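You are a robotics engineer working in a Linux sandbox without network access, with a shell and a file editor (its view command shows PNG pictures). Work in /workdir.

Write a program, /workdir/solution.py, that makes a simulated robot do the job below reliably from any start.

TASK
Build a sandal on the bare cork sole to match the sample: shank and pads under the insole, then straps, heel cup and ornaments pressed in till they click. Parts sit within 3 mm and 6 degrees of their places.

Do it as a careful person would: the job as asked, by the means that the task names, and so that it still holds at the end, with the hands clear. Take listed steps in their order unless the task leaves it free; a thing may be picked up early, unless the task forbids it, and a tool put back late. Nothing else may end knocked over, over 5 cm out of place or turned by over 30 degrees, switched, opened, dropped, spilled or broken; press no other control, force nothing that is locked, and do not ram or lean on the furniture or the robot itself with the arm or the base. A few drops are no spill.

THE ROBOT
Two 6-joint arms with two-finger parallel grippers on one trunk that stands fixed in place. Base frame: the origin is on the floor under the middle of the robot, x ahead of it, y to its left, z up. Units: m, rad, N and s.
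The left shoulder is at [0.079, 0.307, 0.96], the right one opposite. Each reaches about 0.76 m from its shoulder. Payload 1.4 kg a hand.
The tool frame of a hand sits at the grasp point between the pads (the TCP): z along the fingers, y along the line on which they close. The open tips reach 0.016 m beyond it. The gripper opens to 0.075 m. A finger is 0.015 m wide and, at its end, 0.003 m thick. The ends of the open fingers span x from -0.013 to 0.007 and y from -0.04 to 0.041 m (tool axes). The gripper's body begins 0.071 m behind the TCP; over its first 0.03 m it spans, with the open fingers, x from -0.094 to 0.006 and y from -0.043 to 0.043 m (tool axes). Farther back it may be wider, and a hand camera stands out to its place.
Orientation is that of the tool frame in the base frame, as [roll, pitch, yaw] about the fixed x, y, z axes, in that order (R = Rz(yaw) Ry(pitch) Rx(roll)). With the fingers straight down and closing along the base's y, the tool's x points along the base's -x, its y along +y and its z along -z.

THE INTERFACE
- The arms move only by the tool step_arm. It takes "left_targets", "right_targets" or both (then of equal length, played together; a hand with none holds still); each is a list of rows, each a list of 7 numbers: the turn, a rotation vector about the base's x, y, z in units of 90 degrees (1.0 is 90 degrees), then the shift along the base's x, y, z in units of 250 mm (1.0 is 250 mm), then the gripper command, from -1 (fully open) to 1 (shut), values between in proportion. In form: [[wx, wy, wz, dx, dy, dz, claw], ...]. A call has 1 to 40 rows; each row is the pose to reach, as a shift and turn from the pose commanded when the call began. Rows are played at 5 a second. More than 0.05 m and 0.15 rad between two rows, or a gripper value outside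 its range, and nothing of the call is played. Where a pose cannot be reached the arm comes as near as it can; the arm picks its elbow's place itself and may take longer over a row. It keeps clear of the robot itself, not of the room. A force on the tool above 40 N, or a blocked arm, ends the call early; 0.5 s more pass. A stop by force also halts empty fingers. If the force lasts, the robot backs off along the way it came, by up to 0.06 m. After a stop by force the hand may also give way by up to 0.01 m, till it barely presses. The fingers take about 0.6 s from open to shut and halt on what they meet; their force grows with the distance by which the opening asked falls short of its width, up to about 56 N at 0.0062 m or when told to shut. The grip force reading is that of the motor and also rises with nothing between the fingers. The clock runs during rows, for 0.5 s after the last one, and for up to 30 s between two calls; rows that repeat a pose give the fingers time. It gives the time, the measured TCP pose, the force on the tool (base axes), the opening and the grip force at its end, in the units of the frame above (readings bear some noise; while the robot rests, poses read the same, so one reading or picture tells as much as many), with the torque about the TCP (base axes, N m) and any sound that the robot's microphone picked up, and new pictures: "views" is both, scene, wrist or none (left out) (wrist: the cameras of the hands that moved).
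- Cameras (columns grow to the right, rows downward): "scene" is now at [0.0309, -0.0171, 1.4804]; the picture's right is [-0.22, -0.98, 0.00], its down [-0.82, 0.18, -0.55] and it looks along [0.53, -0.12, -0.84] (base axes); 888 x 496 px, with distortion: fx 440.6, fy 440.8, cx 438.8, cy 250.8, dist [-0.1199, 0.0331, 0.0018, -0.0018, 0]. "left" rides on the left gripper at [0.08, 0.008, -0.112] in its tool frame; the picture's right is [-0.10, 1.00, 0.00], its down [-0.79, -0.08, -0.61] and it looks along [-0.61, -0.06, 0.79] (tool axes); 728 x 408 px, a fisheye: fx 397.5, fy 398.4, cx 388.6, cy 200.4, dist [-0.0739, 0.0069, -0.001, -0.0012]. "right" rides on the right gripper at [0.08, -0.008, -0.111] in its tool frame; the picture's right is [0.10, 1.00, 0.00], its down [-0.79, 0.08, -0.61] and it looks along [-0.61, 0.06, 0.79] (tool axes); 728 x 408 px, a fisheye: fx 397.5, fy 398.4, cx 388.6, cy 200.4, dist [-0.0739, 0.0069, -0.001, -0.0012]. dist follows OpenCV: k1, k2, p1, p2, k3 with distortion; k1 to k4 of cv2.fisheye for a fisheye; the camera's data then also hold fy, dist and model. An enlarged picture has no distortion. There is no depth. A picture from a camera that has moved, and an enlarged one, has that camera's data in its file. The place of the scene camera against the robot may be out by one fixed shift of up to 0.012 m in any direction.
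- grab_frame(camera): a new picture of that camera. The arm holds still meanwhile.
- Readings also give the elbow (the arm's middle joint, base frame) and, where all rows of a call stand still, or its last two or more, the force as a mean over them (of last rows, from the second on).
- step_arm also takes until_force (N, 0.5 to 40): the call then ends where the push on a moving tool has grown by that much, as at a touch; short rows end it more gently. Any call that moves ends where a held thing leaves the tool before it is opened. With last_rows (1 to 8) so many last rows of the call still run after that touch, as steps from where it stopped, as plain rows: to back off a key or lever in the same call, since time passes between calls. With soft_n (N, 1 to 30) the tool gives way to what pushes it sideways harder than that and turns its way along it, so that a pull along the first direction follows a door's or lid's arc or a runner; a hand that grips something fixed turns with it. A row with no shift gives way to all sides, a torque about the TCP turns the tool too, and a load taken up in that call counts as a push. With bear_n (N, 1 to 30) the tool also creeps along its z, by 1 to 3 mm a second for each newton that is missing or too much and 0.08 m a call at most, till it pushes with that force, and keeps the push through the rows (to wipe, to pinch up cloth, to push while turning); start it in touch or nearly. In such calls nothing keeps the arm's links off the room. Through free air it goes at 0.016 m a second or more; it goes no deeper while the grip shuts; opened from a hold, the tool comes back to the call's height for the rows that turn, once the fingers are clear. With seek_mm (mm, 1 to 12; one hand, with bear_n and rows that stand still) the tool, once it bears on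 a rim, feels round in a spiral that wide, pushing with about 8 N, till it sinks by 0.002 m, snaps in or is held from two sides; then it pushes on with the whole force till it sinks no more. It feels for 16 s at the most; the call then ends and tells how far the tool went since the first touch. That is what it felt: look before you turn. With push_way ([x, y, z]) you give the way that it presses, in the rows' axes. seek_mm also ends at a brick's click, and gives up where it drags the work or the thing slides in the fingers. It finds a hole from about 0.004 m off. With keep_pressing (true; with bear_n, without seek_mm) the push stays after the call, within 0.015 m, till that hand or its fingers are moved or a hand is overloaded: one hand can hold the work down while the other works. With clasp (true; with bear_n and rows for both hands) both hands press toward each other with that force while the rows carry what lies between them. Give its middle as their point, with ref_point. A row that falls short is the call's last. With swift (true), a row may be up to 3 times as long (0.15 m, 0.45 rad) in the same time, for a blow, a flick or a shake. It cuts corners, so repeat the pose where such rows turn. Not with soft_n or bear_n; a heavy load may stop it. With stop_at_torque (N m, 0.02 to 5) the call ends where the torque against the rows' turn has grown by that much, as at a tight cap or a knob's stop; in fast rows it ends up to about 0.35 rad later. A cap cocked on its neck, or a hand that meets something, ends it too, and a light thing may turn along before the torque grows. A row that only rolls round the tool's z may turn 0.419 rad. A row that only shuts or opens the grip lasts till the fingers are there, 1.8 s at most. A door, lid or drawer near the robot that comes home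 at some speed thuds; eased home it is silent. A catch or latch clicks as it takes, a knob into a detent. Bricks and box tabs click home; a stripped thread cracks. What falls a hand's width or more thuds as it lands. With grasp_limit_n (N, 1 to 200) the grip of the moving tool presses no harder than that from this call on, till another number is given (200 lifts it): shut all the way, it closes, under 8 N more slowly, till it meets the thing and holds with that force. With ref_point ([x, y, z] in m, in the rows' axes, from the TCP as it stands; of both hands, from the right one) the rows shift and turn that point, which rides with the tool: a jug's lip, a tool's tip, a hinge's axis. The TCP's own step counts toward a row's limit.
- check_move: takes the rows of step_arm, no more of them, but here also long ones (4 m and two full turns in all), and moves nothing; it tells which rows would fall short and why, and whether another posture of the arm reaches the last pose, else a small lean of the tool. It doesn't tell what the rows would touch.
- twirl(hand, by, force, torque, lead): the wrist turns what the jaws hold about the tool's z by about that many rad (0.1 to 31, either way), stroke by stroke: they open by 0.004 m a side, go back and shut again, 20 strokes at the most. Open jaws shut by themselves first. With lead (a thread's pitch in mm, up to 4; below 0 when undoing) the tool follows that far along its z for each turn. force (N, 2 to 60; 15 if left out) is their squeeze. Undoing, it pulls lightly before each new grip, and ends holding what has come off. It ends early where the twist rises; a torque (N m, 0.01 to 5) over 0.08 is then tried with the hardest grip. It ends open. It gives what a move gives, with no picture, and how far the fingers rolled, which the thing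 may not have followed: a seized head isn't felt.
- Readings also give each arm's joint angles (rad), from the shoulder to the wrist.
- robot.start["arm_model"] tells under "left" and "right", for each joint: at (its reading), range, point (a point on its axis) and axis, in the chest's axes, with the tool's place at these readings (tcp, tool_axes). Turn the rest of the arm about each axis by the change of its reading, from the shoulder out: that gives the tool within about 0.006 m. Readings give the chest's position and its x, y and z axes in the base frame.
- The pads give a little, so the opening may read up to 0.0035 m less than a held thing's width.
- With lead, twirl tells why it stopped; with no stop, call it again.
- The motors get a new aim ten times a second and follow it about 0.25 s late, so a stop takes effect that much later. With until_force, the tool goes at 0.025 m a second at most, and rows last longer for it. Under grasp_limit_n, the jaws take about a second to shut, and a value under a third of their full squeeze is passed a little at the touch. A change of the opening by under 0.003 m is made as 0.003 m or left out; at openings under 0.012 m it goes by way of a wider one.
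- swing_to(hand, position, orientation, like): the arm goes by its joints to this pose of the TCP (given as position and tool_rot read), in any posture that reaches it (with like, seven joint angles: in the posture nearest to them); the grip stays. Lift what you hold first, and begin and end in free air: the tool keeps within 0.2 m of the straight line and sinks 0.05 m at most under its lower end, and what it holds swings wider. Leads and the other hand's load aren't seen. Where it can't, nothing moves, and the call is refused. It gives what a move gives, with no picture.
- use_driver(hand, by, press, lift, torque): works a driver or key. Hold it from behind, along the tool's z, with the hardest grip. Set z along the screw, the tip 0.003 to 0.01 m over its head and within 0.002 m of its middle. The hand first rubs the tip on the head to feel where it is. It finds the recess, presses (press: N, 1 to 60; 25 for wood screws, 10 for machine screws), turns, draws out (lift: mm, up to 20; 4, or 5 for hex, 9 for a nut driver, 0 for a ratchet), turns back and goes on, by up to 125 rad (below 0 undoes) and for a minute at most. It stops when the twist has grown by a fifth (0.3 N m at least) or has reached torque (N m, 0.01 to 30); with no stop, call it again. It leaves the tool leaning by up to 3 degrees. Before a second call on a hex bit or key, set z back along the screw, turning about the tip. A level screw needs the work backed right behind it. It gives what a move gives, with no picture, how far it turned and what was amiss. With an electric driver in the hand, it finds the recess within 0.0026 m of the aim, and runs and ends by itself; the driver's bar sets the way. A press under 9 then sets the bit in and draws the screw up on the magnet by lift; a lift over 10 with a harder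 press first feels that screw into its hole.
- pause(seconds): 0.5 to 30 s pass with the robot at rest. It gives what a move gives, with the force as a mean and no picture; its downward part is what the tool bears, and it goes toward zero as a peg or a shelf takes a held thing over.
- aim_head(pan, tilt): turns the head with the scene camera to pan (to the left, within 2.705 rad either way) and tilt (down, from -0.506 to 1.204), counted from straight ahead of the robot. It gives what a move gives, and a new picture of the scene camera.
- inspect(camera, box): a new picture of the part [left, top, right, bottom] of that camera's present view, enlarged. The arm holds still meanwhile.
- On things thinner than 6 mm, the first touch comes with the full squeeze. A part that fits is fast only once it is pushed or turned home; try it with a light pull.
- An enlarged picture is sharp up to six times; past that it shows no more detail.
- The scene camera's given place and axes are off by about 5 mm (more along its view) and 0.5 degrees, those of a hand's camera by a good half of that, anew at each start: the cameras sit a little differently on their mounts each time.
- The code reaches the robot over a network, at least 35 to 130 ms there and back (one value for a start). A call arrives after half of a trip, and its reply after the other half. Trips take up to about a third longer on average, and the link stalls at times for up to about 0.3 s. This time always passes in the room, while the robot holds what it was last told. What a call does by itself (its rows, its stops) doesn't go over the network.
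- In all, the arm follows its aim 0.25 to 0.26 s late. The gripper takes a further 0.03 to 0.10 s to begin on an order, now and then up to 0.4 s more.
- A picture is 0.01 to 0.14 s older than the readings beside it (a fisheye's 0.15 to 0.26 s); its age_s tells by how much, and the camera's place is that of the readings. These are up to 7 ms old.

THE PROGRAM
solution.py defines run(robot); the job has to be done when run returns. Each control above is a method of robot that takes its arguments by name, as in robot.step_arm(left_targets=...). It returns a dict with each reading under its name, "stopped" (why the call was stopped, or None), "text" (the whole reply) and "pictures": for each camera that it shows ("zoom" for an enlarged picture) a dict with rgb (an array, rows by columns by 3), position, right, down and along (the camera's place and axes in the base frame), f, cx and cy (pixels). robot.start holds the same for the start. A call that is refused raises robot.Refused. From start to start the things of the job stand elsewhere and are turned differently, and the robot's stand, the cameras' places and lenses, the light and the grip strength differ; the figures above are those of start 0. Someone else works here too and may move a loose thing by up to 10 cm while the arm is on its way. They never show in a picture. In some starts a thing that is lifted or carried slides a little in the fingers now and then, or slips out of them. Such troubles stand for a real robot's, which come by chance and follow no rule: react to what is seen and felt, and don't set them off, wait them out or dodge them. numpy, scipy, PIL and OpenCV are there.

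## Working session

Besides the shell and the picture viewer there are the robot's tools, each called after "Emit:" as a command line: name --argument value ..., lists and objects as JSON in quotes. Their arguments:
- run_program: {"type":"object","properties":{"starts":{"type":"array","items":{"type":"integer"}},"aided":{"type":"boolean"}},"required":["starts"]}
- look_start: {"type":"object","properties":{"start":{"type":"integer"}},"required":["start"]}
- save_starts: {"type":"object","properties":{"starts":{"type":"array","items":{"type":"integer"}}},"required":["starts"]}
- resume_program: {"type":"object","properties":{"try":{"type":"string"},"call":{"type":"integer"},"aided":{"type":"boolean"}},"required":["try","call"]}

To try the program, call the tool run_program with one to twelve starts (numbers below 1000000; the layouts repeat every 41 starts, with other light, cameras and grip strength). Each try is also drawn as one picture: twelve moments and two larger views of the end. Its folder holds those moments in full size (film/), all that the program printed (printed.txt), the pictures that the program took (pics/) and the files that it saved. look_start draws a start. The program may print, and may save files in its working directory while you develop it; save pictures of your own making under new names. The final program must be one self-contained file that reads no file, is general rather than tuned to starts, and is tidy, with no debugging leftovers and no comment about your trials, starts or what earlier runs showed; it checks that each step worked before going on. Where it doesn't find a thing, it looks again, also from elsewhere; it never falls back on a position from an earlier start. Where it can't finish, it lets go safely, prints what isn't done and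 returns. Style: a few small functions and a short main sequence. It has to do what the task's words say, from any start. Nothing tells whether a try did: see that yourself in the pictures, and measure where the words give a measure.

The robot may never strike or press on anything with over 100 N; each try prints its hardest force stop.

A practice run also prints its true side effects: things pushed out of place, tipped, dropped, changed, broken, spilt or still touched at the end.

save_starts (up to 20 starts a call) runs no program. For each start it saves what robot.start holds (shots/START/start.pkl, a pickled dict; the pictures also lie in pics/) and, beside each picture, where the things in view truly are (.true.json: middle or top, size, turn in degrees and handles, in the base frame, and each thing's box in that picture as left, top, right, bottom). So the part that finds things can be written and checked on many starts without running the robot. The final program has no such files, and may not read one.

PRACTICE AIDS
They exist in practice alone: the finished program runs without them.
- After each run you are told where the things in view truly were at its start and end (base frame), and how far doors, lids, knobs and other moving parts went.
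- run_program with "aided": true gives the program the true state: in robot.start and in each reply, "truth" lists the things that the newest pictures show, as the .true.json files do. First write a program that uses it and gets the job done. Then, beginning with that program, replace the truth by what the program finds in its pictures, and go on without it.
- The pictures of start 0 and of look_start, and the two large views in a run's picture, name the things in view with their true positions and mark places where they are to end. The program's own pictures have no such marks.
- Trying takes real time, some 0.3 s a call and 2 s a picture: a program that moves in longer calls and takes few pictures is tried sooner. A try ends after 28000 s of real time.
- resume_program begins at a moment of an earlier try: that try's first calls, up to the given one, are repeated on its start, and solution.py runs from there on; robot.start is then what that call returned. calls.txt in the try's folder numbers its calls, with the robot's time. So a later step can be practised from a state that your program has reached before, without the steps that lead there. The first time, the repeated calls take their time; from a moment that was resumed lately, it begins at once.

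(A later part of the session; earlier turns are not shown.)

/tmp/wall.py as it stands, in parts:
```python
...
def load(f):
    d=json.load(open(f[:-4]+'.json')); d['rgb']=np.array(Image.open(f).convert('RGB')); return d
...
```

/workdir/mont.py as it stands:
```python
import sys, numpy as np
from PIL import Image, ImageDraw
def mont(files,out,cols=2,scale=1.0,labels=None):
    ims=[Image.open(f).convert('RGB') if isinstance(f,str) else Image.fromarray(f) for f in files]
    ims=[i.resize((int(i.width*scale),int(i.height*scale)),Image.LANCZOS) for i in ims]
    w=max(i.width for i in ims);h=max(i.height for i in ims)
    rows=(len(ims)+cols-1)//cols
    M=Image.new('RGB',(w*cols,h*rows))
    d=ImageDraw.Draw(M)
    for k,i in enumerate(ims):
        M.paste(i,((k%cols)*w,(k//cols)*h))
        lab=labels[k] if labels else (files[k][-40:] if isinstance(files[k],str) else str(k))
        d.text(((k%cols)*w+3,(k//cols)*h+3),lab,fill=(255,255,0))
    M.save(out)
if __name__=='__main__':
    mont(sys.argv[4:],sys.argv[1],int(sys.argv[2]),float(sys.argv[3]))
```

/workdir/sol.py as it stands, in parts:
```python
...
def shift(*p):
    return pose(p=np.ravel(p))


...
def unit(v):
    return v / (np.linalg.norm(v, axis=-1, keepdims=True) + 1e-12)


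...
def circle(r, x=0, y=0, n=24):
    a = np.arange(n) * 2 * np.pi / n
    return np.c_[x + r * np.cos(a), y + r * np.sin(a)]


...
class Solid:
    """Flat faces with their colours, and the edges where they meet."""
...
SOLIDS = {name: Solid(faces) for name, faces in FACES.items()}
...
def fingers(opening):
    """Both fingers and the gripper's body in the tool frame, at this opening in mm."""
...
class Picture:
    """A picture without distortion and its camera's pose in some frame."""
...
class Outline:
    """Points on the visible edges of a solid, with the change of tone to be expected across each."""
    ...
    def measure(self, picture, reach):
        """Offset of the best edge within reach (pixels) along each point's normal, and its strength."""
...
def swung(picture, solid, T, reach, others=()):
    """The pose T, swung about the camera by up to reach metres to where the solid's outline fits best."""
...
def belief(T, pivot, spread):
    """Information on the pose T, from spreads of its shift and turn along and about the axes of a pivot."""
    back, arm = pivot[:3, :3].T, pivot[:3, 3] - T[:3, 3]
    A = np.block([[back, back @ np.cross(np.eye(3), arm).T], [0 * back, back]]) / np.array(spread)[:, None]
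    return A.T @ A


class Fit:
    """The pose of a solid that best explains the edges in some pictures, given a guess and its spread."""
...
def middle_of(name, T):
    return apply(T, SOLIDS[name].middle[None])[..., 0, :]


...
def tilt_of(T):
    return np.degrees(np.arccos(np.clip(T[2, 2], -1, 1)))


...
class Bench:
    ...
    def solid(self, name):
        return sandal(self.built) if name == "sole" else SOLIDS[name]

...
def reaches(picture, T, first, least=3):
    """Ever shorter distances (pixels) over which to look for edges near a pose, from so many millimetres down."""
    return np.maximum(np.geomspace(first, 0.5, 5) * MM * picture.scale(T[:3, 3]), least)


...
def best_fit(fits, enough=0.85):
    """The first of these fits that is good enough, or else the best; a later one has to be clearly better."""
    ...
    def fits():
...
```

View /tmp/m2.png

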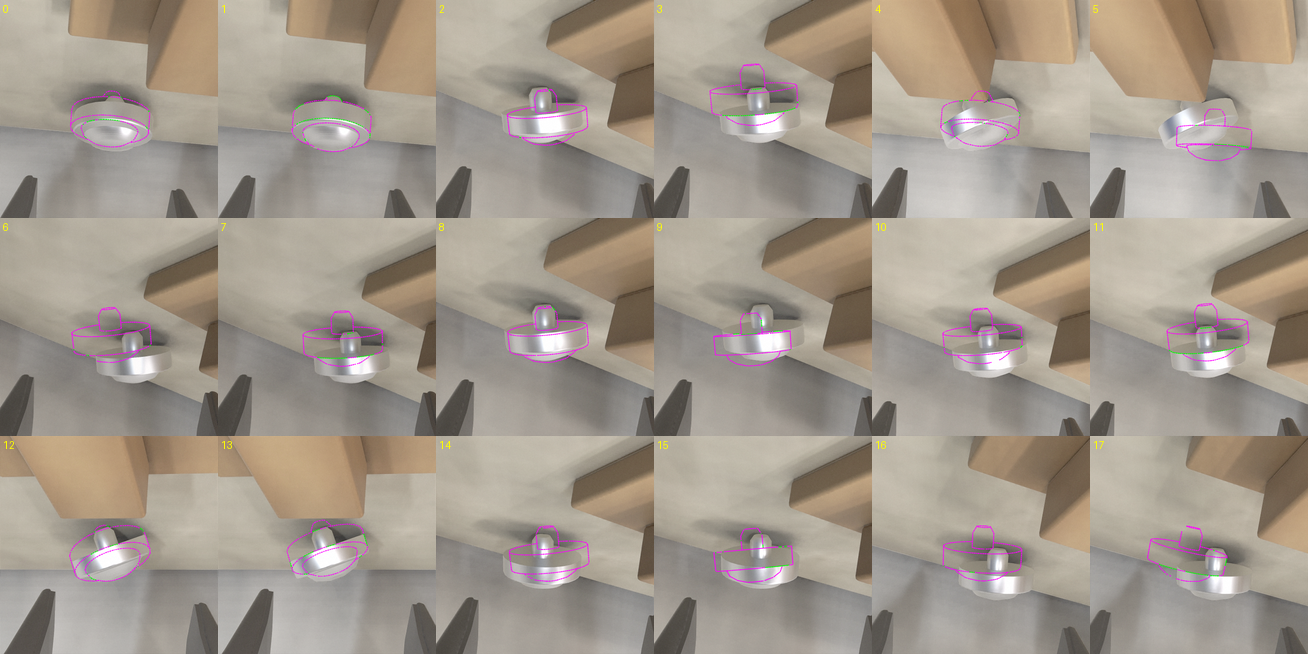

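```bash
cd /workdir; grep -n "TONES\|SILVER" src/* | cut -c1-200; sed -n '/^class Solid/,/def hit/p' src/20_models* src/10_geom* | head -50; grep -n "CLOSE_UP" src/* | cut -c1-200; sed -n '/def stud/,/^$/p' src/20_models*; sed -n '/^class Picture/,/^def raw/p' src/30_vision* | head -60
```

```text
src/10_geom.py:87:(TABLE, LEATHER, CORK, PIT, BLACK, BEIGE, WOOD, GOLD, SILVER, STEEL, BLUE, GREEN, FINGER, SHADE, CARD, THREAD,
src/10_geom.py:89:TONES = np.array([
src/20_models.py:166:    "small stud": stud_faces(7, 5.1, 2.1, GOLD, GOLD), "large stud": stud_faces(11, 8, 3, SILVER, MIRROR),
src/30_vision.py:94:        self.change = TONES[self.material[1]] - TONES[self.material[0]]
src/40_find.py:155:            apart = np.linalg.norm(TONES[material] * weights) if material not in (TABLE, MIRROR) else np.float32(1e-6)
src/40_find.py:156:            self.unlike[material] = np.linalg.norm((self.tones - TONES[material]) * weights, axis=-1) / apart
src/85_fit.py:140:        casts.append(np.median((tones - TONES[solid.material[faces[k]]])[shown], 0))
src/85_fit.py:141:    way = (TONES[CORK] - TONES[things[0][0].material[0]]) * [0, 1, 1]
class Solid:
    """Flat faces with their colours, and the edges where they meet."""

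    def __init__(self, faces):
        self.faces = faces
        self.material = np.array([m for m, _ in faces])
        self.normal = unit(np.array([area_vector(loops[0]) for _, loops in faces]))
        self.anchor = np.array([loops[0].mean(0) for _, loops in faces]) * MM
        loops = [(f, loop) for f, (_, ls) in enumerate(faces) for loop in ls]
        ends = np.concatenate([np.stack([loop, np.roll(loop, -1, 0)], 1) for _, loop in loops])
        owner = np.concatenate([np.full(len(loop), f) for f, loop in loops])
        ids = np.unique(ends.reshape(-1, 3).round(4) + 0.0, axis=0, return_inverse=True)[1].reshape(-1, 2)
        _, self.first, edge = np.unique(np.sort(ids, 1), axis=0, return_index=True, return_inverse=True)
        self.ends = ends[self.first] * MM
        self.sides = np.stack([owner[self.first]] * 2, 1)
        self.sides[edge.ravel(), 1] = owner
        self.rims = sparse.csr_matrix((np.ones(len(owner), np.float32), (owner, edge.ravel())))
        a, b = self.sides.T
        self.sharp = (a == b) | (self.material[a] != self.material[b]) | ((self.normal[a] * self.normal[b]).sum(1) < 0.8)
        self.points = np.unique(self.ends.reshape(-1, 3), axis=0)
        self.low, self.high = self.points.min(0), self.points.max(0)
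        self.middle = (self.low + self.high) / 2
        self.radius = np.linalg.norm(self.points - self.middle, axis=1).max()

    def skin(self):
        """Points on the surface, about a millimetre apart, and their materials."""
        points, materials = [], []
        for (material, loops), n in zip(self.faces, self.normal):
            u = unit(loops[0][1] - loops[0][0])
            axes = np.stack([u, np.cross(n, u)])
            plane = [(loop - loops[0][0]) @ axes.T for loop in loops]
            low, size = plane[0].min(0), np.ptp(plane[0], axis=0) + 1e-6
            cells = np.ceil(size).astype(int)
            mask = cv2.fillPoly(np.zeros(cells[::-1] + 1, np.uint8),
                                [np.rint((p - low) / size * cells).astype(np.int32) for p in plane], 1)
            points.append((np.argwhere(mask)[:, ::-1] * size / cells + low) @ axes + loops[0][0])
            materials.append(np.full(len(points[-1]), material))
        points = np.concatenate(points)
        keep = np.unique(np.rint(points / 0.9).astype(int) @ [1, 1000, 1000000], return_index=True)[1]
        return points[keep] * MM, np.concatenate(materials)[keep]

    def hit(self, T, rays):
src/20_models.py:180:CLOSE_UP = {**SOLIDS, **{name: Solid(FACES[name] + stitch_faces(name)) for name in ARCHES},
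src/80_work.py:36:    picture, solid = picture or hand.look(held_points(hand)), (CLOSE_UP if hand.grasp.final else SOLIDS)[name]
src/85_fit.py:34:    T, solid = bench.poses["sole"] @ SEATS[CARRIERS[name]], CLOSE_UP[CARRIERS[name]]
def stud_faces(radius, dome, pin, material, wall):
    cap = [(dome * np.cos(a), 10.66 + 4 * np.sin(a)) for a in np.radians([0, 25, 50, 72])]
    body = lathe([(radius, STUD_PIN), (radius, 10.65)] + cap, material)
    return ([(wall, loops) for _, loops in body[:24]] + body[24:]
            + lathe([(pin - 1.05, 0), (pin, 1.7), (pin, STUD_PIN - 0.001)], wall, 12))

class Picture:
    """A picture without distortion and its camera's pose in some frame."""

    def __init__(self, shot, T=None):
        self.T = pose(np.c_[shot["right"], shot["down"], shot["along"]], shot["position"]) if T is None else T
        self.f, self.centre = shot["f"], np.array([shot["cx"], shot["cy"]]) - 0.5
        self.rgb = np.asarray(shot["rgb"])
        self.size = np.array(self.rgb.shape[1::-1])
        self.blurs = {}

    def placed(self, T):
        other = copy.copy(self)
        other.T, other.blurs = T, {}
        return other

    def scale(self, point):
        """Pixels to a metre at this point."""
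        return self.f / ((point - self.T[:3, 3]) @ self.T[:3, 2])

    def tones(self, blur):
        if blur not in self.blurs:
            self.blurs[blur] = tone(cv2.GaussianBlur(self.rgb.astype(np.float32), (0, 0), blur))
        return self.blurs[blur]

    def pixels(self, points):
        local = (points - self.T[:3, 3]) @ self.T[:3, :3]
        return local[..., :2] / np.maximum(local[..., 2:], 1e-3) * self.f + self.centre

    def shows(self, points, margin=0):
        pixels = self.pixels(points)
        return ((pixels > margin) & (pixels < self.size - margin)).all(-1)

    def read(self, pixels, blur):
        return sample(self.tones(blur), pixels)


class Outline:
    """Points on the visible edges of a solid, with the change of tone to be expected across each."""

    def __init__(self, picture, solid, T, others=(), count=400):
        view = inv(picture.T)
        local = view @ T
        front = ((inv(local)[:3, 3] - solid.anchor) * solid.normal).sum(1) > 0
        a, b = front[solid.sides.T]
        edges = np.flatnonzero((a != b) | (a & solid.sharp))
        ends = picture.pixels(apply(T, solid.ends[edges]))
        along = ends[:, 1] - ends[:, 0]
        shown = ((ends.max(1) > 0) & (ends.min(1) < picture.size)).all(1)
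        run = np.r_[0, np.cumsum(np.minimum(np.linalg.norm(along, axis=1), 1000) * shown + 1e-9)]
        at = (np.arange(count) + (0.5 + 0.618 * np.arange(count)) % 1) / count * run[-1]
        k = np.maximum(np.searchsorted(run, at) - 1, 0)
        edge, part = edges[k], (at - run[k]) / (run[k + 1] - run[k])
        points = solid.ends[edge, 0] + part[:, None] * (solid.ends[edge, 1] - solid.ends[edge, 0])
        depth, pixels = apply(local, points)[:, 2], picture.pixels(apply(T, points))
        normal = unit(along[k])[:, ::-1] * [1, -1]
        rays = (np.r_[pixels - 0.05 * normal, pixels + 0.05 * normal] - picture.centre) / picture.f
        z, face = solid.hit(local, rays)
        own = face >= 0
        material = np.where(own, solid.material[face], TABLE)
        for other, place in others:
```

```bash
cd /workdir; sed -n 80,100p src/10_geom*; sed -n 178,184p src/20_models*; cat > dev/tsil3.py <<'E'
import sys,pickle,time,glob,re; sys.path[:0]=['/workdir','/workdir/dev']
from sol import *
from mont import mont
from multiprocessing import Pool
np.set_printoptions(precision=1,suppress=True,linewidth=200)
name='large stud'; solid=SOLIDS[name]; GLARE=Solid([(TABLE,l) for _,l in solid.faces])
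def draw(p,s,T,others):
    o=Outline(p,s,T,others,700); im=(255*(p.rgb/255.)**.7).astype(np.uint8); off,pw=o.measure(p,3)
    for x,u,b in zip(o.pixels,off,pw): cv2.circle(im,tuple((x*16).astype(int)),16,(0,255,0) if abs(u)<1.5 and b>.3 else (255,0,255),-1,cv2.LINE_AA,4)
    return cv2.resize(im,(300,300),interpolation=cv2.INTER_AREA)
def fitted(picture,solid,T,others,far,reach=.008):
    eye=picture.T[:3,3]; rocks=T[2,2]<.95
    height, roll = (0.002, 0.1 if rocks else 0.012)
    weights, own = np.array([reach, reach, 2 * height]) ** -2, middle_of(name, T)
    ray = middle_of(name, swung(picture, solid, T, reach, others[-1:])) - eye
    start = shift(eye + far * ray * ((weights * ray) @ (own - eye)) / ((weights * ray) @ ray) - own) @ T
    prior = belief(T, shift(own), [0.01, 0.01, height, roll, roll, 0.1])
    return Fit([(picture, others)], solid, T, prior, reaches(picture, T, 3.5, 5), start)
def one(d):
    try: L=pickle.load(open(d+'/log.pkl','rb')); F=pickle.load(open(d+'/fits.pkl','rb'))
    except Exception: return []
    out=[]
    for n,what,pd,T1,T0,tool,width in F:
        if what==name and np.linalg.norm(pd['T'][:3,3]-T0[:3,3])<.2 and pd['f']>900:
            z=L[n]['pictures']['zoom']
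            if 'jpg' not in z: continue
            p=Picture(dict(z,rgb=cv2.imdecode(z['jpg'],1)),pd['T']); others=[(fingers(round(width,1)),tool)]
            a=best_fit(fitted(p,solid,T0,others,far) for far in (1,.96,1.04,.92,1.08))
            b=best_fit(fitted(p,GLARE,T0,others,far) for far in (1,.96,1.04,.92,1.08))
            ray=unit(middle_of(name,a.T)-p.T[:3,3]); dd=middle_of(name,b.T)-middle_of(name,a.T)
            out.append((d[-12:],n,a.quality,b.quality,dd@ray*1e3,np.linalg.norm(np.cross(dd,ray))*1e3,np.degrees(np.arcsin(-ray[2])),tilt_of(T0),draw(p,solid,a.T,others),draw(p,GLARE,b.T,others)))
    return out
if __name__=='__main__':
    R=sum(Pool(2).map(one,sorted(glob.glob('/workdir/runs/08[0-6]*')+glob.glob('/workdir/runs/09*'))),[]); R.sort(key=lambda r:r[2])
    pickle.dump(R,open('/tmp/sil3.pkl','wb')); print(len(R))
    for r in R[:36]+R[36::8]: print(r[0],r[1],' '.join(f'{v:.2f}' for v in r[2:4]),np.array(r[4:8]))
    mont([r[9] for r in R[:24]],'/tmp/m2.png',6,0.72)
E
time python3 dev/tsil3.py
```

```text
def nudged(T, d):
    return pose(Rotation.from_rotvec(d[3:]).as_matrix() @ T[:3, :3], T[:3, 3] + d[:3])


# ---------------------------------------------------------------- solids

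(TABLE, LEATHER, CORK, PIT, BLACK, BEIGE, WOOD, GOLD, SILVER, STEEL, BLUE, GREEN, FINGER, SHADE, CARD, THREAD,
 MIRROR) = range(17)
TONES = np.array([
    (0, 0, 0), (-0.26, 0.52, 0.21), (-0.12, 0.29, 0.21), (-0.2, 0.29, 0.2), (-0.47, 0.1, 0.02), (0.04, 0.08, 0.08),
    (-0.15, 0.24, 0.2), (-0.16, 0.28, 0.65), (-0.02, -0.05, -0.1), (-0.08, -0.07, -0.14), (-0.11, -0.84, -0.5),
    (-0.14, -0.58, 0.54), (-0.36, -0.04, -0.13), (-0.41, 0.52, 0.29), (0.11, -0.035, -0.07), (0.05, 0.03, 0),
    (-0.03, 0, 0)], np.float32)


def area_vector(loop):
    return np.cross(loop, np.roll(loop, -1, axis=0)).sum(0) / 2


def loft(rings, material, caps=True):
FACES["sample"] = [(m, [loop[::-1] * [-1, 1, 1] for loop in loops]) for m, loops in sandal(tuple(SEATS)).faces]
SOLIDS = {name: Solid(faces) for name, faces in FACES.items()}
CLOSE_UP = {**SOLIDS, **{name: Solid(FACES[name] + stitch_faces(name)) for name in ARCHES},
            **{name: Solid(pad_faces(name, 0.982)) for name in PADS},
            **{name: Solid(moved(FACES[name], 0.994 * np.eye(4))) for name in ("small stud", "large stud")}}

FINGER_RINGS = [(16, 4.2, -3.8, 0.1, 1.8), (15.5, 6, -5.4, 0.1, 2.7), (2, 6, -17.7, 0.1, 5.2), (-11.4, 6.1, -29.9, 0.9, 7.6),
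99
085_start143 703 0.06 0.20 [ 1.1  5.1 60.2 33. ]
092_start194 656 0.11 0.15 [ 1.9  4.3 20.4  7.5]
085_start143 689 0.11 0.44 [ 0.   0.  48.6 30.9]
092_start194 644 0.13 0.16 [-0.6  2.2 22.5  7.2]
085_start143 718 0.13 0.27 [-3.6  1.6 52.1 24. ]
092_start194 738 0.14 0.81 [ 5.6  5.6 14.9 27.5]
092_start235 640 0.15 0.30 [-4.2  3.  14.8 34.4]
092_start194 715 0.15 0.39 [ 3.9  2.8 21.3 21.4]
092_start194 721 0.15 0.78 [ 3.9  4.5 13.6 25.4]
085_start143 714 0.16 0.29 [ 0.5  0.1 79.   0.9]
092_start194 759 0.16 0.76 [11.1  5.4 24.4 33.3]
092_start194 685 0.16 0.85 [ 9.7  5.4 17.  32.3]
085_start143 695 0.17 0.67 [-0.1  0.1 50.8 31.3]
092_start194 730 0.17 0.07 [-0.6  5.9 29.8  6.5]
092_start194 757 0.18 0.74 [ 9.8  5.7 21.3 31.3]
092_start194 687 0.18 0.86 [11.5  5.7 17.3 30.8]
085_start143 667 0.18 0.43 [-0.4  0.  54.3 31.5]
085_start143 646 0.18 0.55 [-2.7  0.4 53.9 30.5]
092_start194 664 0.19 0.84 [ 8.3  5.9 18.5 34.6]
092_start194 646 0.20 0.86 [12.3  5.6 18.9 32.5]
085_start143 673 0.21 0.60 [ 0.1  0.1 56.4 29.9]
092_start194 732 0.22 0.15 [17.2 11.1 24.4 32.3]
085_start143 633 0.22 0.47 [-0.7  0.  61.9 31.7]
092_start235 618 0.24 0.19 [-19.5   7.4  16.8  18.2]
085_start143 681 0.25 0.46 [-0.9  0.1 44.9 29.3]
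092_start194 683 0.27 0.20 [-9.3  5.7 27.4  7.5]
085_start143 659 0.31 0.39 [ 2.8  4.2 55.8 28.8]
085_start143 745 0.32 0.53 [-1.7  0.  62.5 31.5]
085_start143 757 0.34 0.56 [-1.9  0.1 52.5 28.8]
092_start235 610 0.38 0.48 [-7.6  0.3 13.3  0.3]
085_start143 759 0.40 0.54 [-2.9  0.1 52.  30.5]
092_start235 612 0.40 0.46 [-5.6  0.5 14.9  0.4]
092_start235 602 0.43 0.71 [-10.1   0.4  18.2   0.7]
092_start235 604 0.43 0.68 [-11.7   0.5  19.1   0.8]
092_start235 642 0.43 0.13 [10.9 12.5 25.5 19.3]
092_start235 600 0.44 0.70 [-8.1  0.4 19.6  0.2]
092_start235 622 0.44 0.41 [-0.1  0.6 14.5  0.2]
085_start143 710 0.67 0.86 [-0.7  0.1 76.8 28.7]
084_start132 512 0.90 0.52 [-1.7  0.1 24.   0.7]
/092_start40 557 0.93 0.44 [-3.2  0.5 43.6  0.8]
081_start124 578 0.95 0.70 [-0.6  0.2 44.8  0.1]
081_start130 492 0.95 0.72 [-0.4  0.2 78.1  0. ]
080_start107 472 0.96 0.85 [ 0.   0.2 49.2  0.1]
092_start202 526 0.97 0.69 [ 0.2  0.1 53.6  0.1]
real	0m51.658s
user	1m22.437s
sys	0m3.979s
```

View /tmp/m2.png

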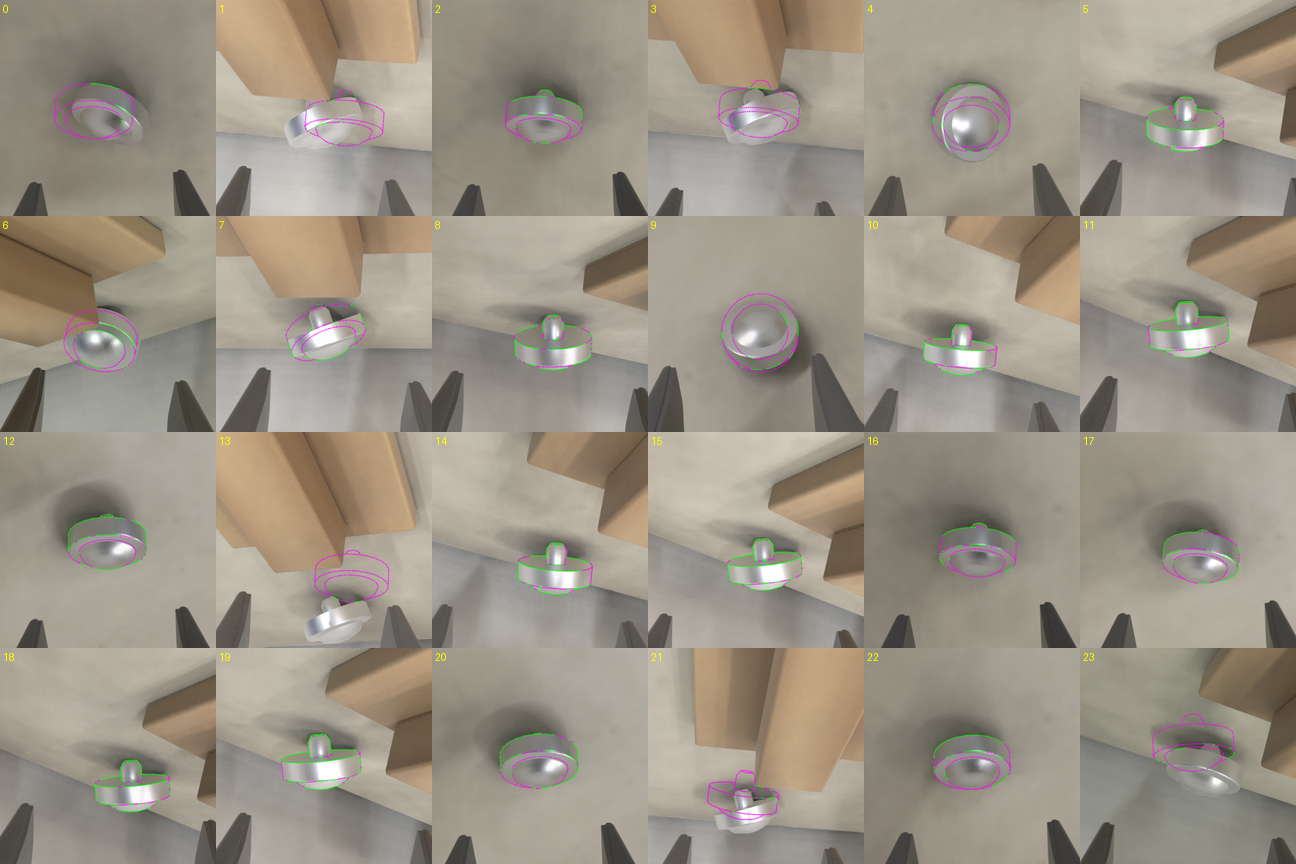

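```bash
cd /workdir; ls; wc -l src/*; cat src/70_bench*
```

```text
__pycache__
bak
build.py
dev
ed.py
final.py
full.sh
lg.py
mont.py
pics
runs
shots
sol.py
solution.py
src
src_046
start0
sum.sh
t.sh
tr.sh
v
   224 src/10_geom.py
   202 src/20_models.py
   190 src/30_vision.py
   261 src/40_find.py
   207 src/50_arm.py
   362 src/60_plan.py
   288 src/70_bench.py
   146 src/80_work.py
   275 src/85_fit.py
   110 src/90_main.py
  2265 total


# ---------------------------------------------------------------- the bench

class Bench:
    """The hands, and what is known of where things are."""

    def __init__(self, robot):
        self.rig = Rig(robot)
        self.hands = [Hand(self.rig, side) for side in ("left", "right")]
        self.table, self.poses, self.built, self.strayed = None, {}, (), set()
        self.correction = np.eye(4)

    def solid(self, name):
        return sandal(self.built) if name == "sole" else SOLIDS[name]

    def things(self, *without):
        return [(self.solid(name), T) for name, T in self.poses.items() if name not in without]

    def room(self, *without):
        sunk = {name: shift(0, 0, -0.002 if name in ("block", "rest", "stand") else 0) @ T for name, T in self.poses.items()}
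        return Room(self.table, [(self.solid(name), T) for name, T in sunk.items() if name not in without])

    def in_view(self, hand, *without, within=0.35):
        """What the hand's camera may see besides these things: the robot's front plate first, the fingers last."""
        near = [(solid, T) for solid, T in self.things(*without) if np.linalg.norm(T[:3, 3] - hand.tool[:3, 3]) < within]
        held = [(SOLIDS[hand.held], hand.tool @ hand.hold)] if hand.held and hand.held not in without else []
        return [(PLATE, np.eye(4)), *near, *held, (fingers(round(hand.width, 1)), hand.tool)]

    def park(self, hand):
        goal = hand.limited(TUCKED + [1.1 * hand.outward, 0, 0, 0, 0, 0], 0.05)
        if np.abs(hand.joints - goal).max() > 0.1:
            hand.go(*(route(hand, goal, self.room()) if self.poses else [np.r_[hand.joints[0], goal[1:]], goal]))

    def travel(self, hand, goal):
        """Takes a hand to these joint positions, with the other out of the way."""
        self.park(self.hands[hand is self.hands[0]])
        load = apply(hand.hold, few(SOLIDS[hand.held].skin[0])) if hand.held else None
        hand.go(*route(hand, goal, self.room(), load))


def overview(bench):
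    """The table as seen from straight above, put together from enlarged pictures of the head's camera."""
    for hand in bench.hands:
        bench.park(hand)
    lens = bench.rig("aim_head", pan=0.0, tilt=1.0)["pictures"]["scene"]
    shots, rows, columns = [], ((0.12, 0.34), (0.33, 0.57), (0.56, 0.9)), ((-0.72, -0.23), (-0.24, 0.24), (0.23, 0.72))
    for xs, ys in itertools.product(rows, columns):
        corners = np.array(list(itertools.product(xs, ys, [TABLE_Z])))
        pixels = np.clip(raw_pixels(lens, apply(inv(Picture(lens).T), corners)), 0, lens["rgb"].shape[1::-1])
        box = np.r_[pixels.min(0), pixels.max(0)].astype(int).tolist()
        shots.append(bench.rig("inspect", camera="scene", box=box)["pictures"]["zoom"])
    return top_view(shots)


def loose(bench):
    return [name for name in SEATS if name not in bench.built]


def note(bench, found):
    """Takes down the poses of things that were found, and of the supports that some of them lie on."""
    for name, T in found.items():
        if perched(name, T):
            bench.poses[name] = T
            continue
        bench.poses[name] = T = settled(name, T)
        if name in SUPPORTS and T[2, 3] > TABLE_Z + 0.006 and name != "buckle":
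            bench.poses.setdefault(SUPPORTS[name][0], raised(T, -SUPPORTS[name][1]))


def wanted(bench):
    """The solids of all things that should be on the table."""
    held = [hand.held for hand in bench.hands]
    return {name: bench.solid(name) for name in ("sole", "sample", "stand", "sign", *loose(bench)) if name not in held}


def survey(bench, least=0.015):
    """Finds what the head's camera shows; what has not moved by so much keeps the place that is known for it."""
    view = overview(bench)
    if bench.table is None:
        bench.table = find_table(view)
    back = inv(bench.correction)
    last = {name: back @ T for name, T in bench.poses.items()}
    for name, T in Finder(view, bench.table + back[:2, 3]).search(wanted(bench), last).items():
        T = settled(name, bench.correction @ T)
        if name in SUPPORTS and name not in bench.strayed:
            T = raised(T, SUPPORTS[name][1] - lowest(name, T))
        if name not in bench.poses or unseated(name, T, bench.poses[name]) > least:
            note(bench, {name: T})


def scan(bench, spot, slant):
    """Looks at a spot with a hand's camera for missing things, also on top of others; most steeply if the slant is 0."""
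    room = bench.room()
    ways = [(unit(spot - (hand.forward(joints) @ hand.mount)[:3, 3])[2], hand, joints)
            for hand in bench.hands for joints in viewpoints(hand, room, spot, 0.25, 0.33, 0.12)]
    if ways:
        _, hand, joints = sorted(ways, key=lambda way: way[0])[int(slant * len(ways))]
        hand.opening = OPEN
        bench.travel(hand, joints)
        picture = hand.look(spot + level(oblong(0.3, 0.3), 0))
        review(bench, hand, picture, list(bench.poses), 0.025)
        missing = {name: solid for name, solid in wanted(bench).items() if name not in bench.poses}
        seats = {name: bench.poses["sole"] @ SEATS[name] for name in bench.strayed & set(UPPERS)}
        found = Finder(picture, bench.table, bench.in_view(hand, within=0.8)).search(missing, seats)
        trace("scan", spot * 100, {n: (middle_of(n, T) * 1e3).round() for n, T in found.items()})
        note(bench, found)


def fit_mount(hand, views):
    """Corrects the place of the hand's camera by where it shows the fingers: views are pictures with their openings."""
    T, info = np.eye(4), belief(np.eye(4), hand.mount, [0.002] * 3 + [0.005] * 3)
    for reach in (30, 20, 12, 8, 5, 3, 3):
        H, g = info.copy(), info @ gap(np.eye(4), T)
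        for picture, width in views:
            picture = picture.placed(hand.mount)
            outline = Outline(picture, fingers(round(width, 1)), T)
            J, (offset, power) = slopes(picture, outline, T), outline.measure(picture, reach)
            telling = ~outline.plain & (outline.points[:, 2] > -0.025)
            w = np.clip(power / 0.6, 0, 1) ** 2 * telling * min(1, outline.spacing / 12)
            w /= ((1 + (offset / (0.5 * reach)) ** 2) * 0.25 * reach) ** 2
            H, g = H + J.T @ (w[:, None] * J), g + J.T @ (w * offset)
        T = nudged(T, np.linalg.solve(H, g))
    hand.mount = inv(T) @ hand.mount


def fit_offsets(bench, sightings, guess):
    """Joint offsets and the sole's pose that agree with all sightings: hand, joint readings, sole in the camera's frame."""
    def adopt(x):
        for hand, offsets in zip(bench.hands, x[:12].reshape(2, 6)):
            hand.adjust(offsets.copy())
        bench.poses["sole"] = shift(*x[12:14], 0) @ guess @ pose(turn(2, x[14]))

    def errors(x):
        adopt(x)
        gaps = [gap(hand.forward(joints + hand.offsets) @ hand.mount @ seen, bench.poses["sole"])
                for hand, joints, seen in sightings]
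        spreads = np.repeat([0.0015, 0.005] * len(gaps) + [0.01, 0.04] * 2 + [0.012], 3)
        return np.r_[np.ravel(gaps), x] / spreads

    adopt(least_squares(errors, np.zeros(15), loss="soft_l1", f_scale=2).x)


def sight_sole(bench, hand):
    """Fits the sole, whose place is only roughly known, to a picture that shows the fingers too."""
    T, solid, own = bench.poses["sole"], bench.solid("sole"), bench.in_view(hand)[-1:]
    picture = hand.look(np.r_[apply(T, solid.points), apply(hand.tool, fingers(hand.opening).points)])
    fit = Fit([(picture, own)], solid, T, belief(T, picture.T, [0.02] * 3 + [0.06] * 3), (30, 24, 16, 12, 8, 5, 3, 3),
              swung(picture, solid, T, 0.05, own), 900)
    trace("calibration", hand, picture, solid, fit, T, own)
    return picture, fit


def study(bench, hand, guess, sightings):
    """A hand looks at the sole and its own fingers from several sides. Gives the pictures with their openings."""
    fit_offsets(bench, sightings, guess)
    for far, aside in ((0.34, 0.12), (0.38, 0.2), (0.5, 0.25)):
        spots = viewpoints(hand, bench.room(), guess[:3, 3] + TOP * MM * UP, 0.2, far, 0.09, aside)
        if len(spots) > 20:
            break
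    apart, views = 10 + hand.forward(spots)[:, 2, 3], []
    for opening in (75, 20, 60, 35, 50, 75, 20, 60, 35):
        hand.opening, goal = opening, spots[apart.argmax()]
        apart = np.minimum(apart, np.linalg.norm((spots - goal) * [1.5, 1, 1, 1, 1, 0.5], axis=1))
        with contextlib.suppress(Trouble):
            bench.travel(hand, goal)
            picture, fit = sight_sole(bench, hand)
            if fit.quality > 0.5:
                views.append((picture.placed(hand.mount), hand.width))
                sightings.append((hand, hand.joints - hand.offsets, inv(picture.T) @ fit.T))
                fit_offsets(bench, sightings, guess)
        if len(views) == 6:
            break
    return views


def calibrate(bench):
    """Learns where the hands truly are, and does so afresh if the sole was moved meanwhile."""
    for _ in range(3):
        guess, sightings = bench.poses["sole"], []
        views = {hand: study(bench, hand, guess, sightings) for hand in bench.hands}
        bench.poses["sole"] = guess
        survey(bench, 0.005)
        if bench.poses["sole"] is guess:
            break
    for hand in bench.hands:
        if len(views[hand]) < 3:
            raise Trouble("a hand's camera does not make out the sole")
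        fit_mount(hand, views[hand])
    fit_offsets(bench, sightings, guess)
    moved_by = shift(bench.poses["sole"][:3, 3] - guess[:3, 3])
    bench.poses.update({name: moved_by @ T for name, T in bench.poses.items() if name != "sole"})
    bench.table, bench.correction = bench.table + moved_by[:2, 3], moved_by @ bench.correction


def trace(*what):
    pass


def reaches(picture, T, first, least=3):
    """Ever shorter distances (pixels) over which to look for edges near a pose, from so many millimetres down."""
    return np.maximum(np.geomspace(first, 0.5, 5) * MM * picture.scale(T[:3, 3]), least)


def doubtful(hand, name, fit, least):
    """Whether a fit is too poor to trust. Silver and the buckle's back are mirrors, and may show hardly any edges."""
    mirror = name == "large stud" or name == "buckle" and fit.T[2, 2] < 0.3
    return fit.quality < least * (max(0.7 - 0.15 * len(hand.failed), 0.35) if mirror else 1)


def best_fit(fits, enough=0.85):
    """The first of these fits that is good enough, or else the best; a later one has to be clearly better."""
    best = None
    for fit in fits:
        best = fit if best is None or fit.quality > best.quality + 0.05 else best
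        if best.quality > enough:
            break
    return best


def unevenness(picture, name, T, others):
    """How far the brightness strays from an even slope where the flat underside of a stud would show."""
    radius, view = SOLIDS[name].high[0] / MM, inv(picture.T)
    face = np.concatenate([level(circle(share * radius, n=40), STUD_PIN) for share in np.linspace(0.4, 0.88, 6)]) * MM
    local = apply(view @ T, face)
    depths = [solid.hit(view @ place, local[:, :2] / local[:, 2:])[0] for solid, place in [(SOLIDS[name], T), *others]]
    face = face[np.min(depths, 0) > local[:, 2] - 0.3 * MM]
    if len(face) < 20:
        return np.inf
    seen = picture.read(picture.pixels(apply(T, face))[None], 0.3 + 0.25 * MM * picture.scale(T[:3, 3]))[0, :, 0]
    strays = least_squares(lambda slope: 100 * face @ slope - seen, np.zeros(3), loss="soft_l1", f_scale=0.003).fun
    return np.percentile(np.abs(strays), 70)


def refit(bench, hand, picture, name, reach, doubt=0.0):
    """Fits a thing that lies within reach (metres) of its known place to a hand's picture.
    Where the fit is worse than doubt, the thing may have come to lean on another or fallen over."""
    solid, known, others = bench.solid(name), bench.poses[name], bench.in_view(hand, name)
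    middle, eye = middle_of(name, known), picture.T[:3, 3]

    def fitted(T, far=1.0, aloft=False):
        rocks = name == "heel cup" or T[2, 2] < (-0.5 if name in ARCHES else 0.95)
        height, roll = (0.005, 0.15) if aloft else (0.002, 0.1 if rocks else 0.012)
        weights, own = np.array([reach, reach, 2 * height]) ** -2, middle_of(name, T)
        ray = middle_of(name, swung(picture, solid, T, reach, others[-1:])) - eye
        start = shift(eye + far * ray * ((weights * ray) @ (own - eye)) / ((weights * ray) @ ray) - own) @ T
        prior = belief(T, shift(own), [0.01, 0.01, height, roll, roll, 0.1])
        return Fit([(picture, others)], solid, T, prior, reaches(picture, T, 3.5, 5 if name in STUDS else 3), start)

    fit = best_fit(fitted(known, far, perched(name, known)) for far in (1, 0.96, 1.04, 0.92, 1.08))
    if fit.quality < doubt:
        floors = {0.0, round(max(0, lowest(name, known)), 2)}
        tilted = [fitted(turned(name, known, prop), far, True) for prop in PROPS for far in (1, 1.05)]
        fallen = [fitted(lying(name, tilt, *middle[:2], yaw, floor), 1, floor > 0) for floor in floors if name in CARRIERS
                  for tilt in TILTS[name] for yaw in yaws_of(name, tilt, 30)]
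        rivals = [rival for rival in tilted + fallen if rival.quality > 0.35]
        fit = max([fit, *rivals], key=lambda f: f.quality + 0.08 * (f is fit) - 0.04 * (f in tilted))
    if doubt and name in STUDS and fit.quality > 0.4:
        ways = [fit, fitted(fit.T @ pose(turn(0, np.pi), [0, 0, 16.2 * MM]), 1, perched(name, fit.T))]
        dome, pin = sorted(ways, key=lambda f: f.T[:3, 2] @ (middle - eye))
        trace("evenness", dome.quality, pin.quality, unevenness(picture, name, pin.T, others[-1:]) * 100)
        even = unevenness(picture, name, pin.T, others[-1:]) < 0.027
        fit = pin if pin.quality - dome.quality > (-0.27 if even else 0.15) else dome
    trace(name, hand, picture, solid, fit, known, others)
    return fit


def review(bench, hand, picture, names, reach):
    """Corrects the places of those of these things that a hand's picture shows."""
    for name in names:
        middle = middle_of(name, bench.poses[name])
        if name not in ("block", "rest") and picture.shows(middle) and np.linalg.norm(middle - picture.T[:3, 3]) < 0.38:
            fit = refit(bench, hand, picture, name, reach)
            if fit.quality > 0.65 and fit.seen > 100:
                note(bench, {name: fit.T})


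def watch(bench, hand, name, reach, wide=False):
    """Looks at a loose part and notes where it is; a wide look notes its neighbours too."""
    points = apply(bench.poses[name], SOLIDS[name].points)
    margin = (0.09 if wide else reach) * np.array([[1, 0, 0], [-1, 0, 0], [0, 1, 0], [0, -1, 0]])
    picture = hand.look((few(points)[:, None] + margin).reshape(-1, 3))
    fit = refit(bench, hand, picture, name, reach, 0.88 if name in bench.strayed else 0.65)
    if doubtful(hand, name, fit, 0.45 if name in bench.strayed else 0.55):
        raise Trouble(f"the {name} is not where it was")
    bench.poses[name] = fit.T
    if wide:
        review(bench, hand, picture, [other for other in bench.poses if other != name], reach)
```

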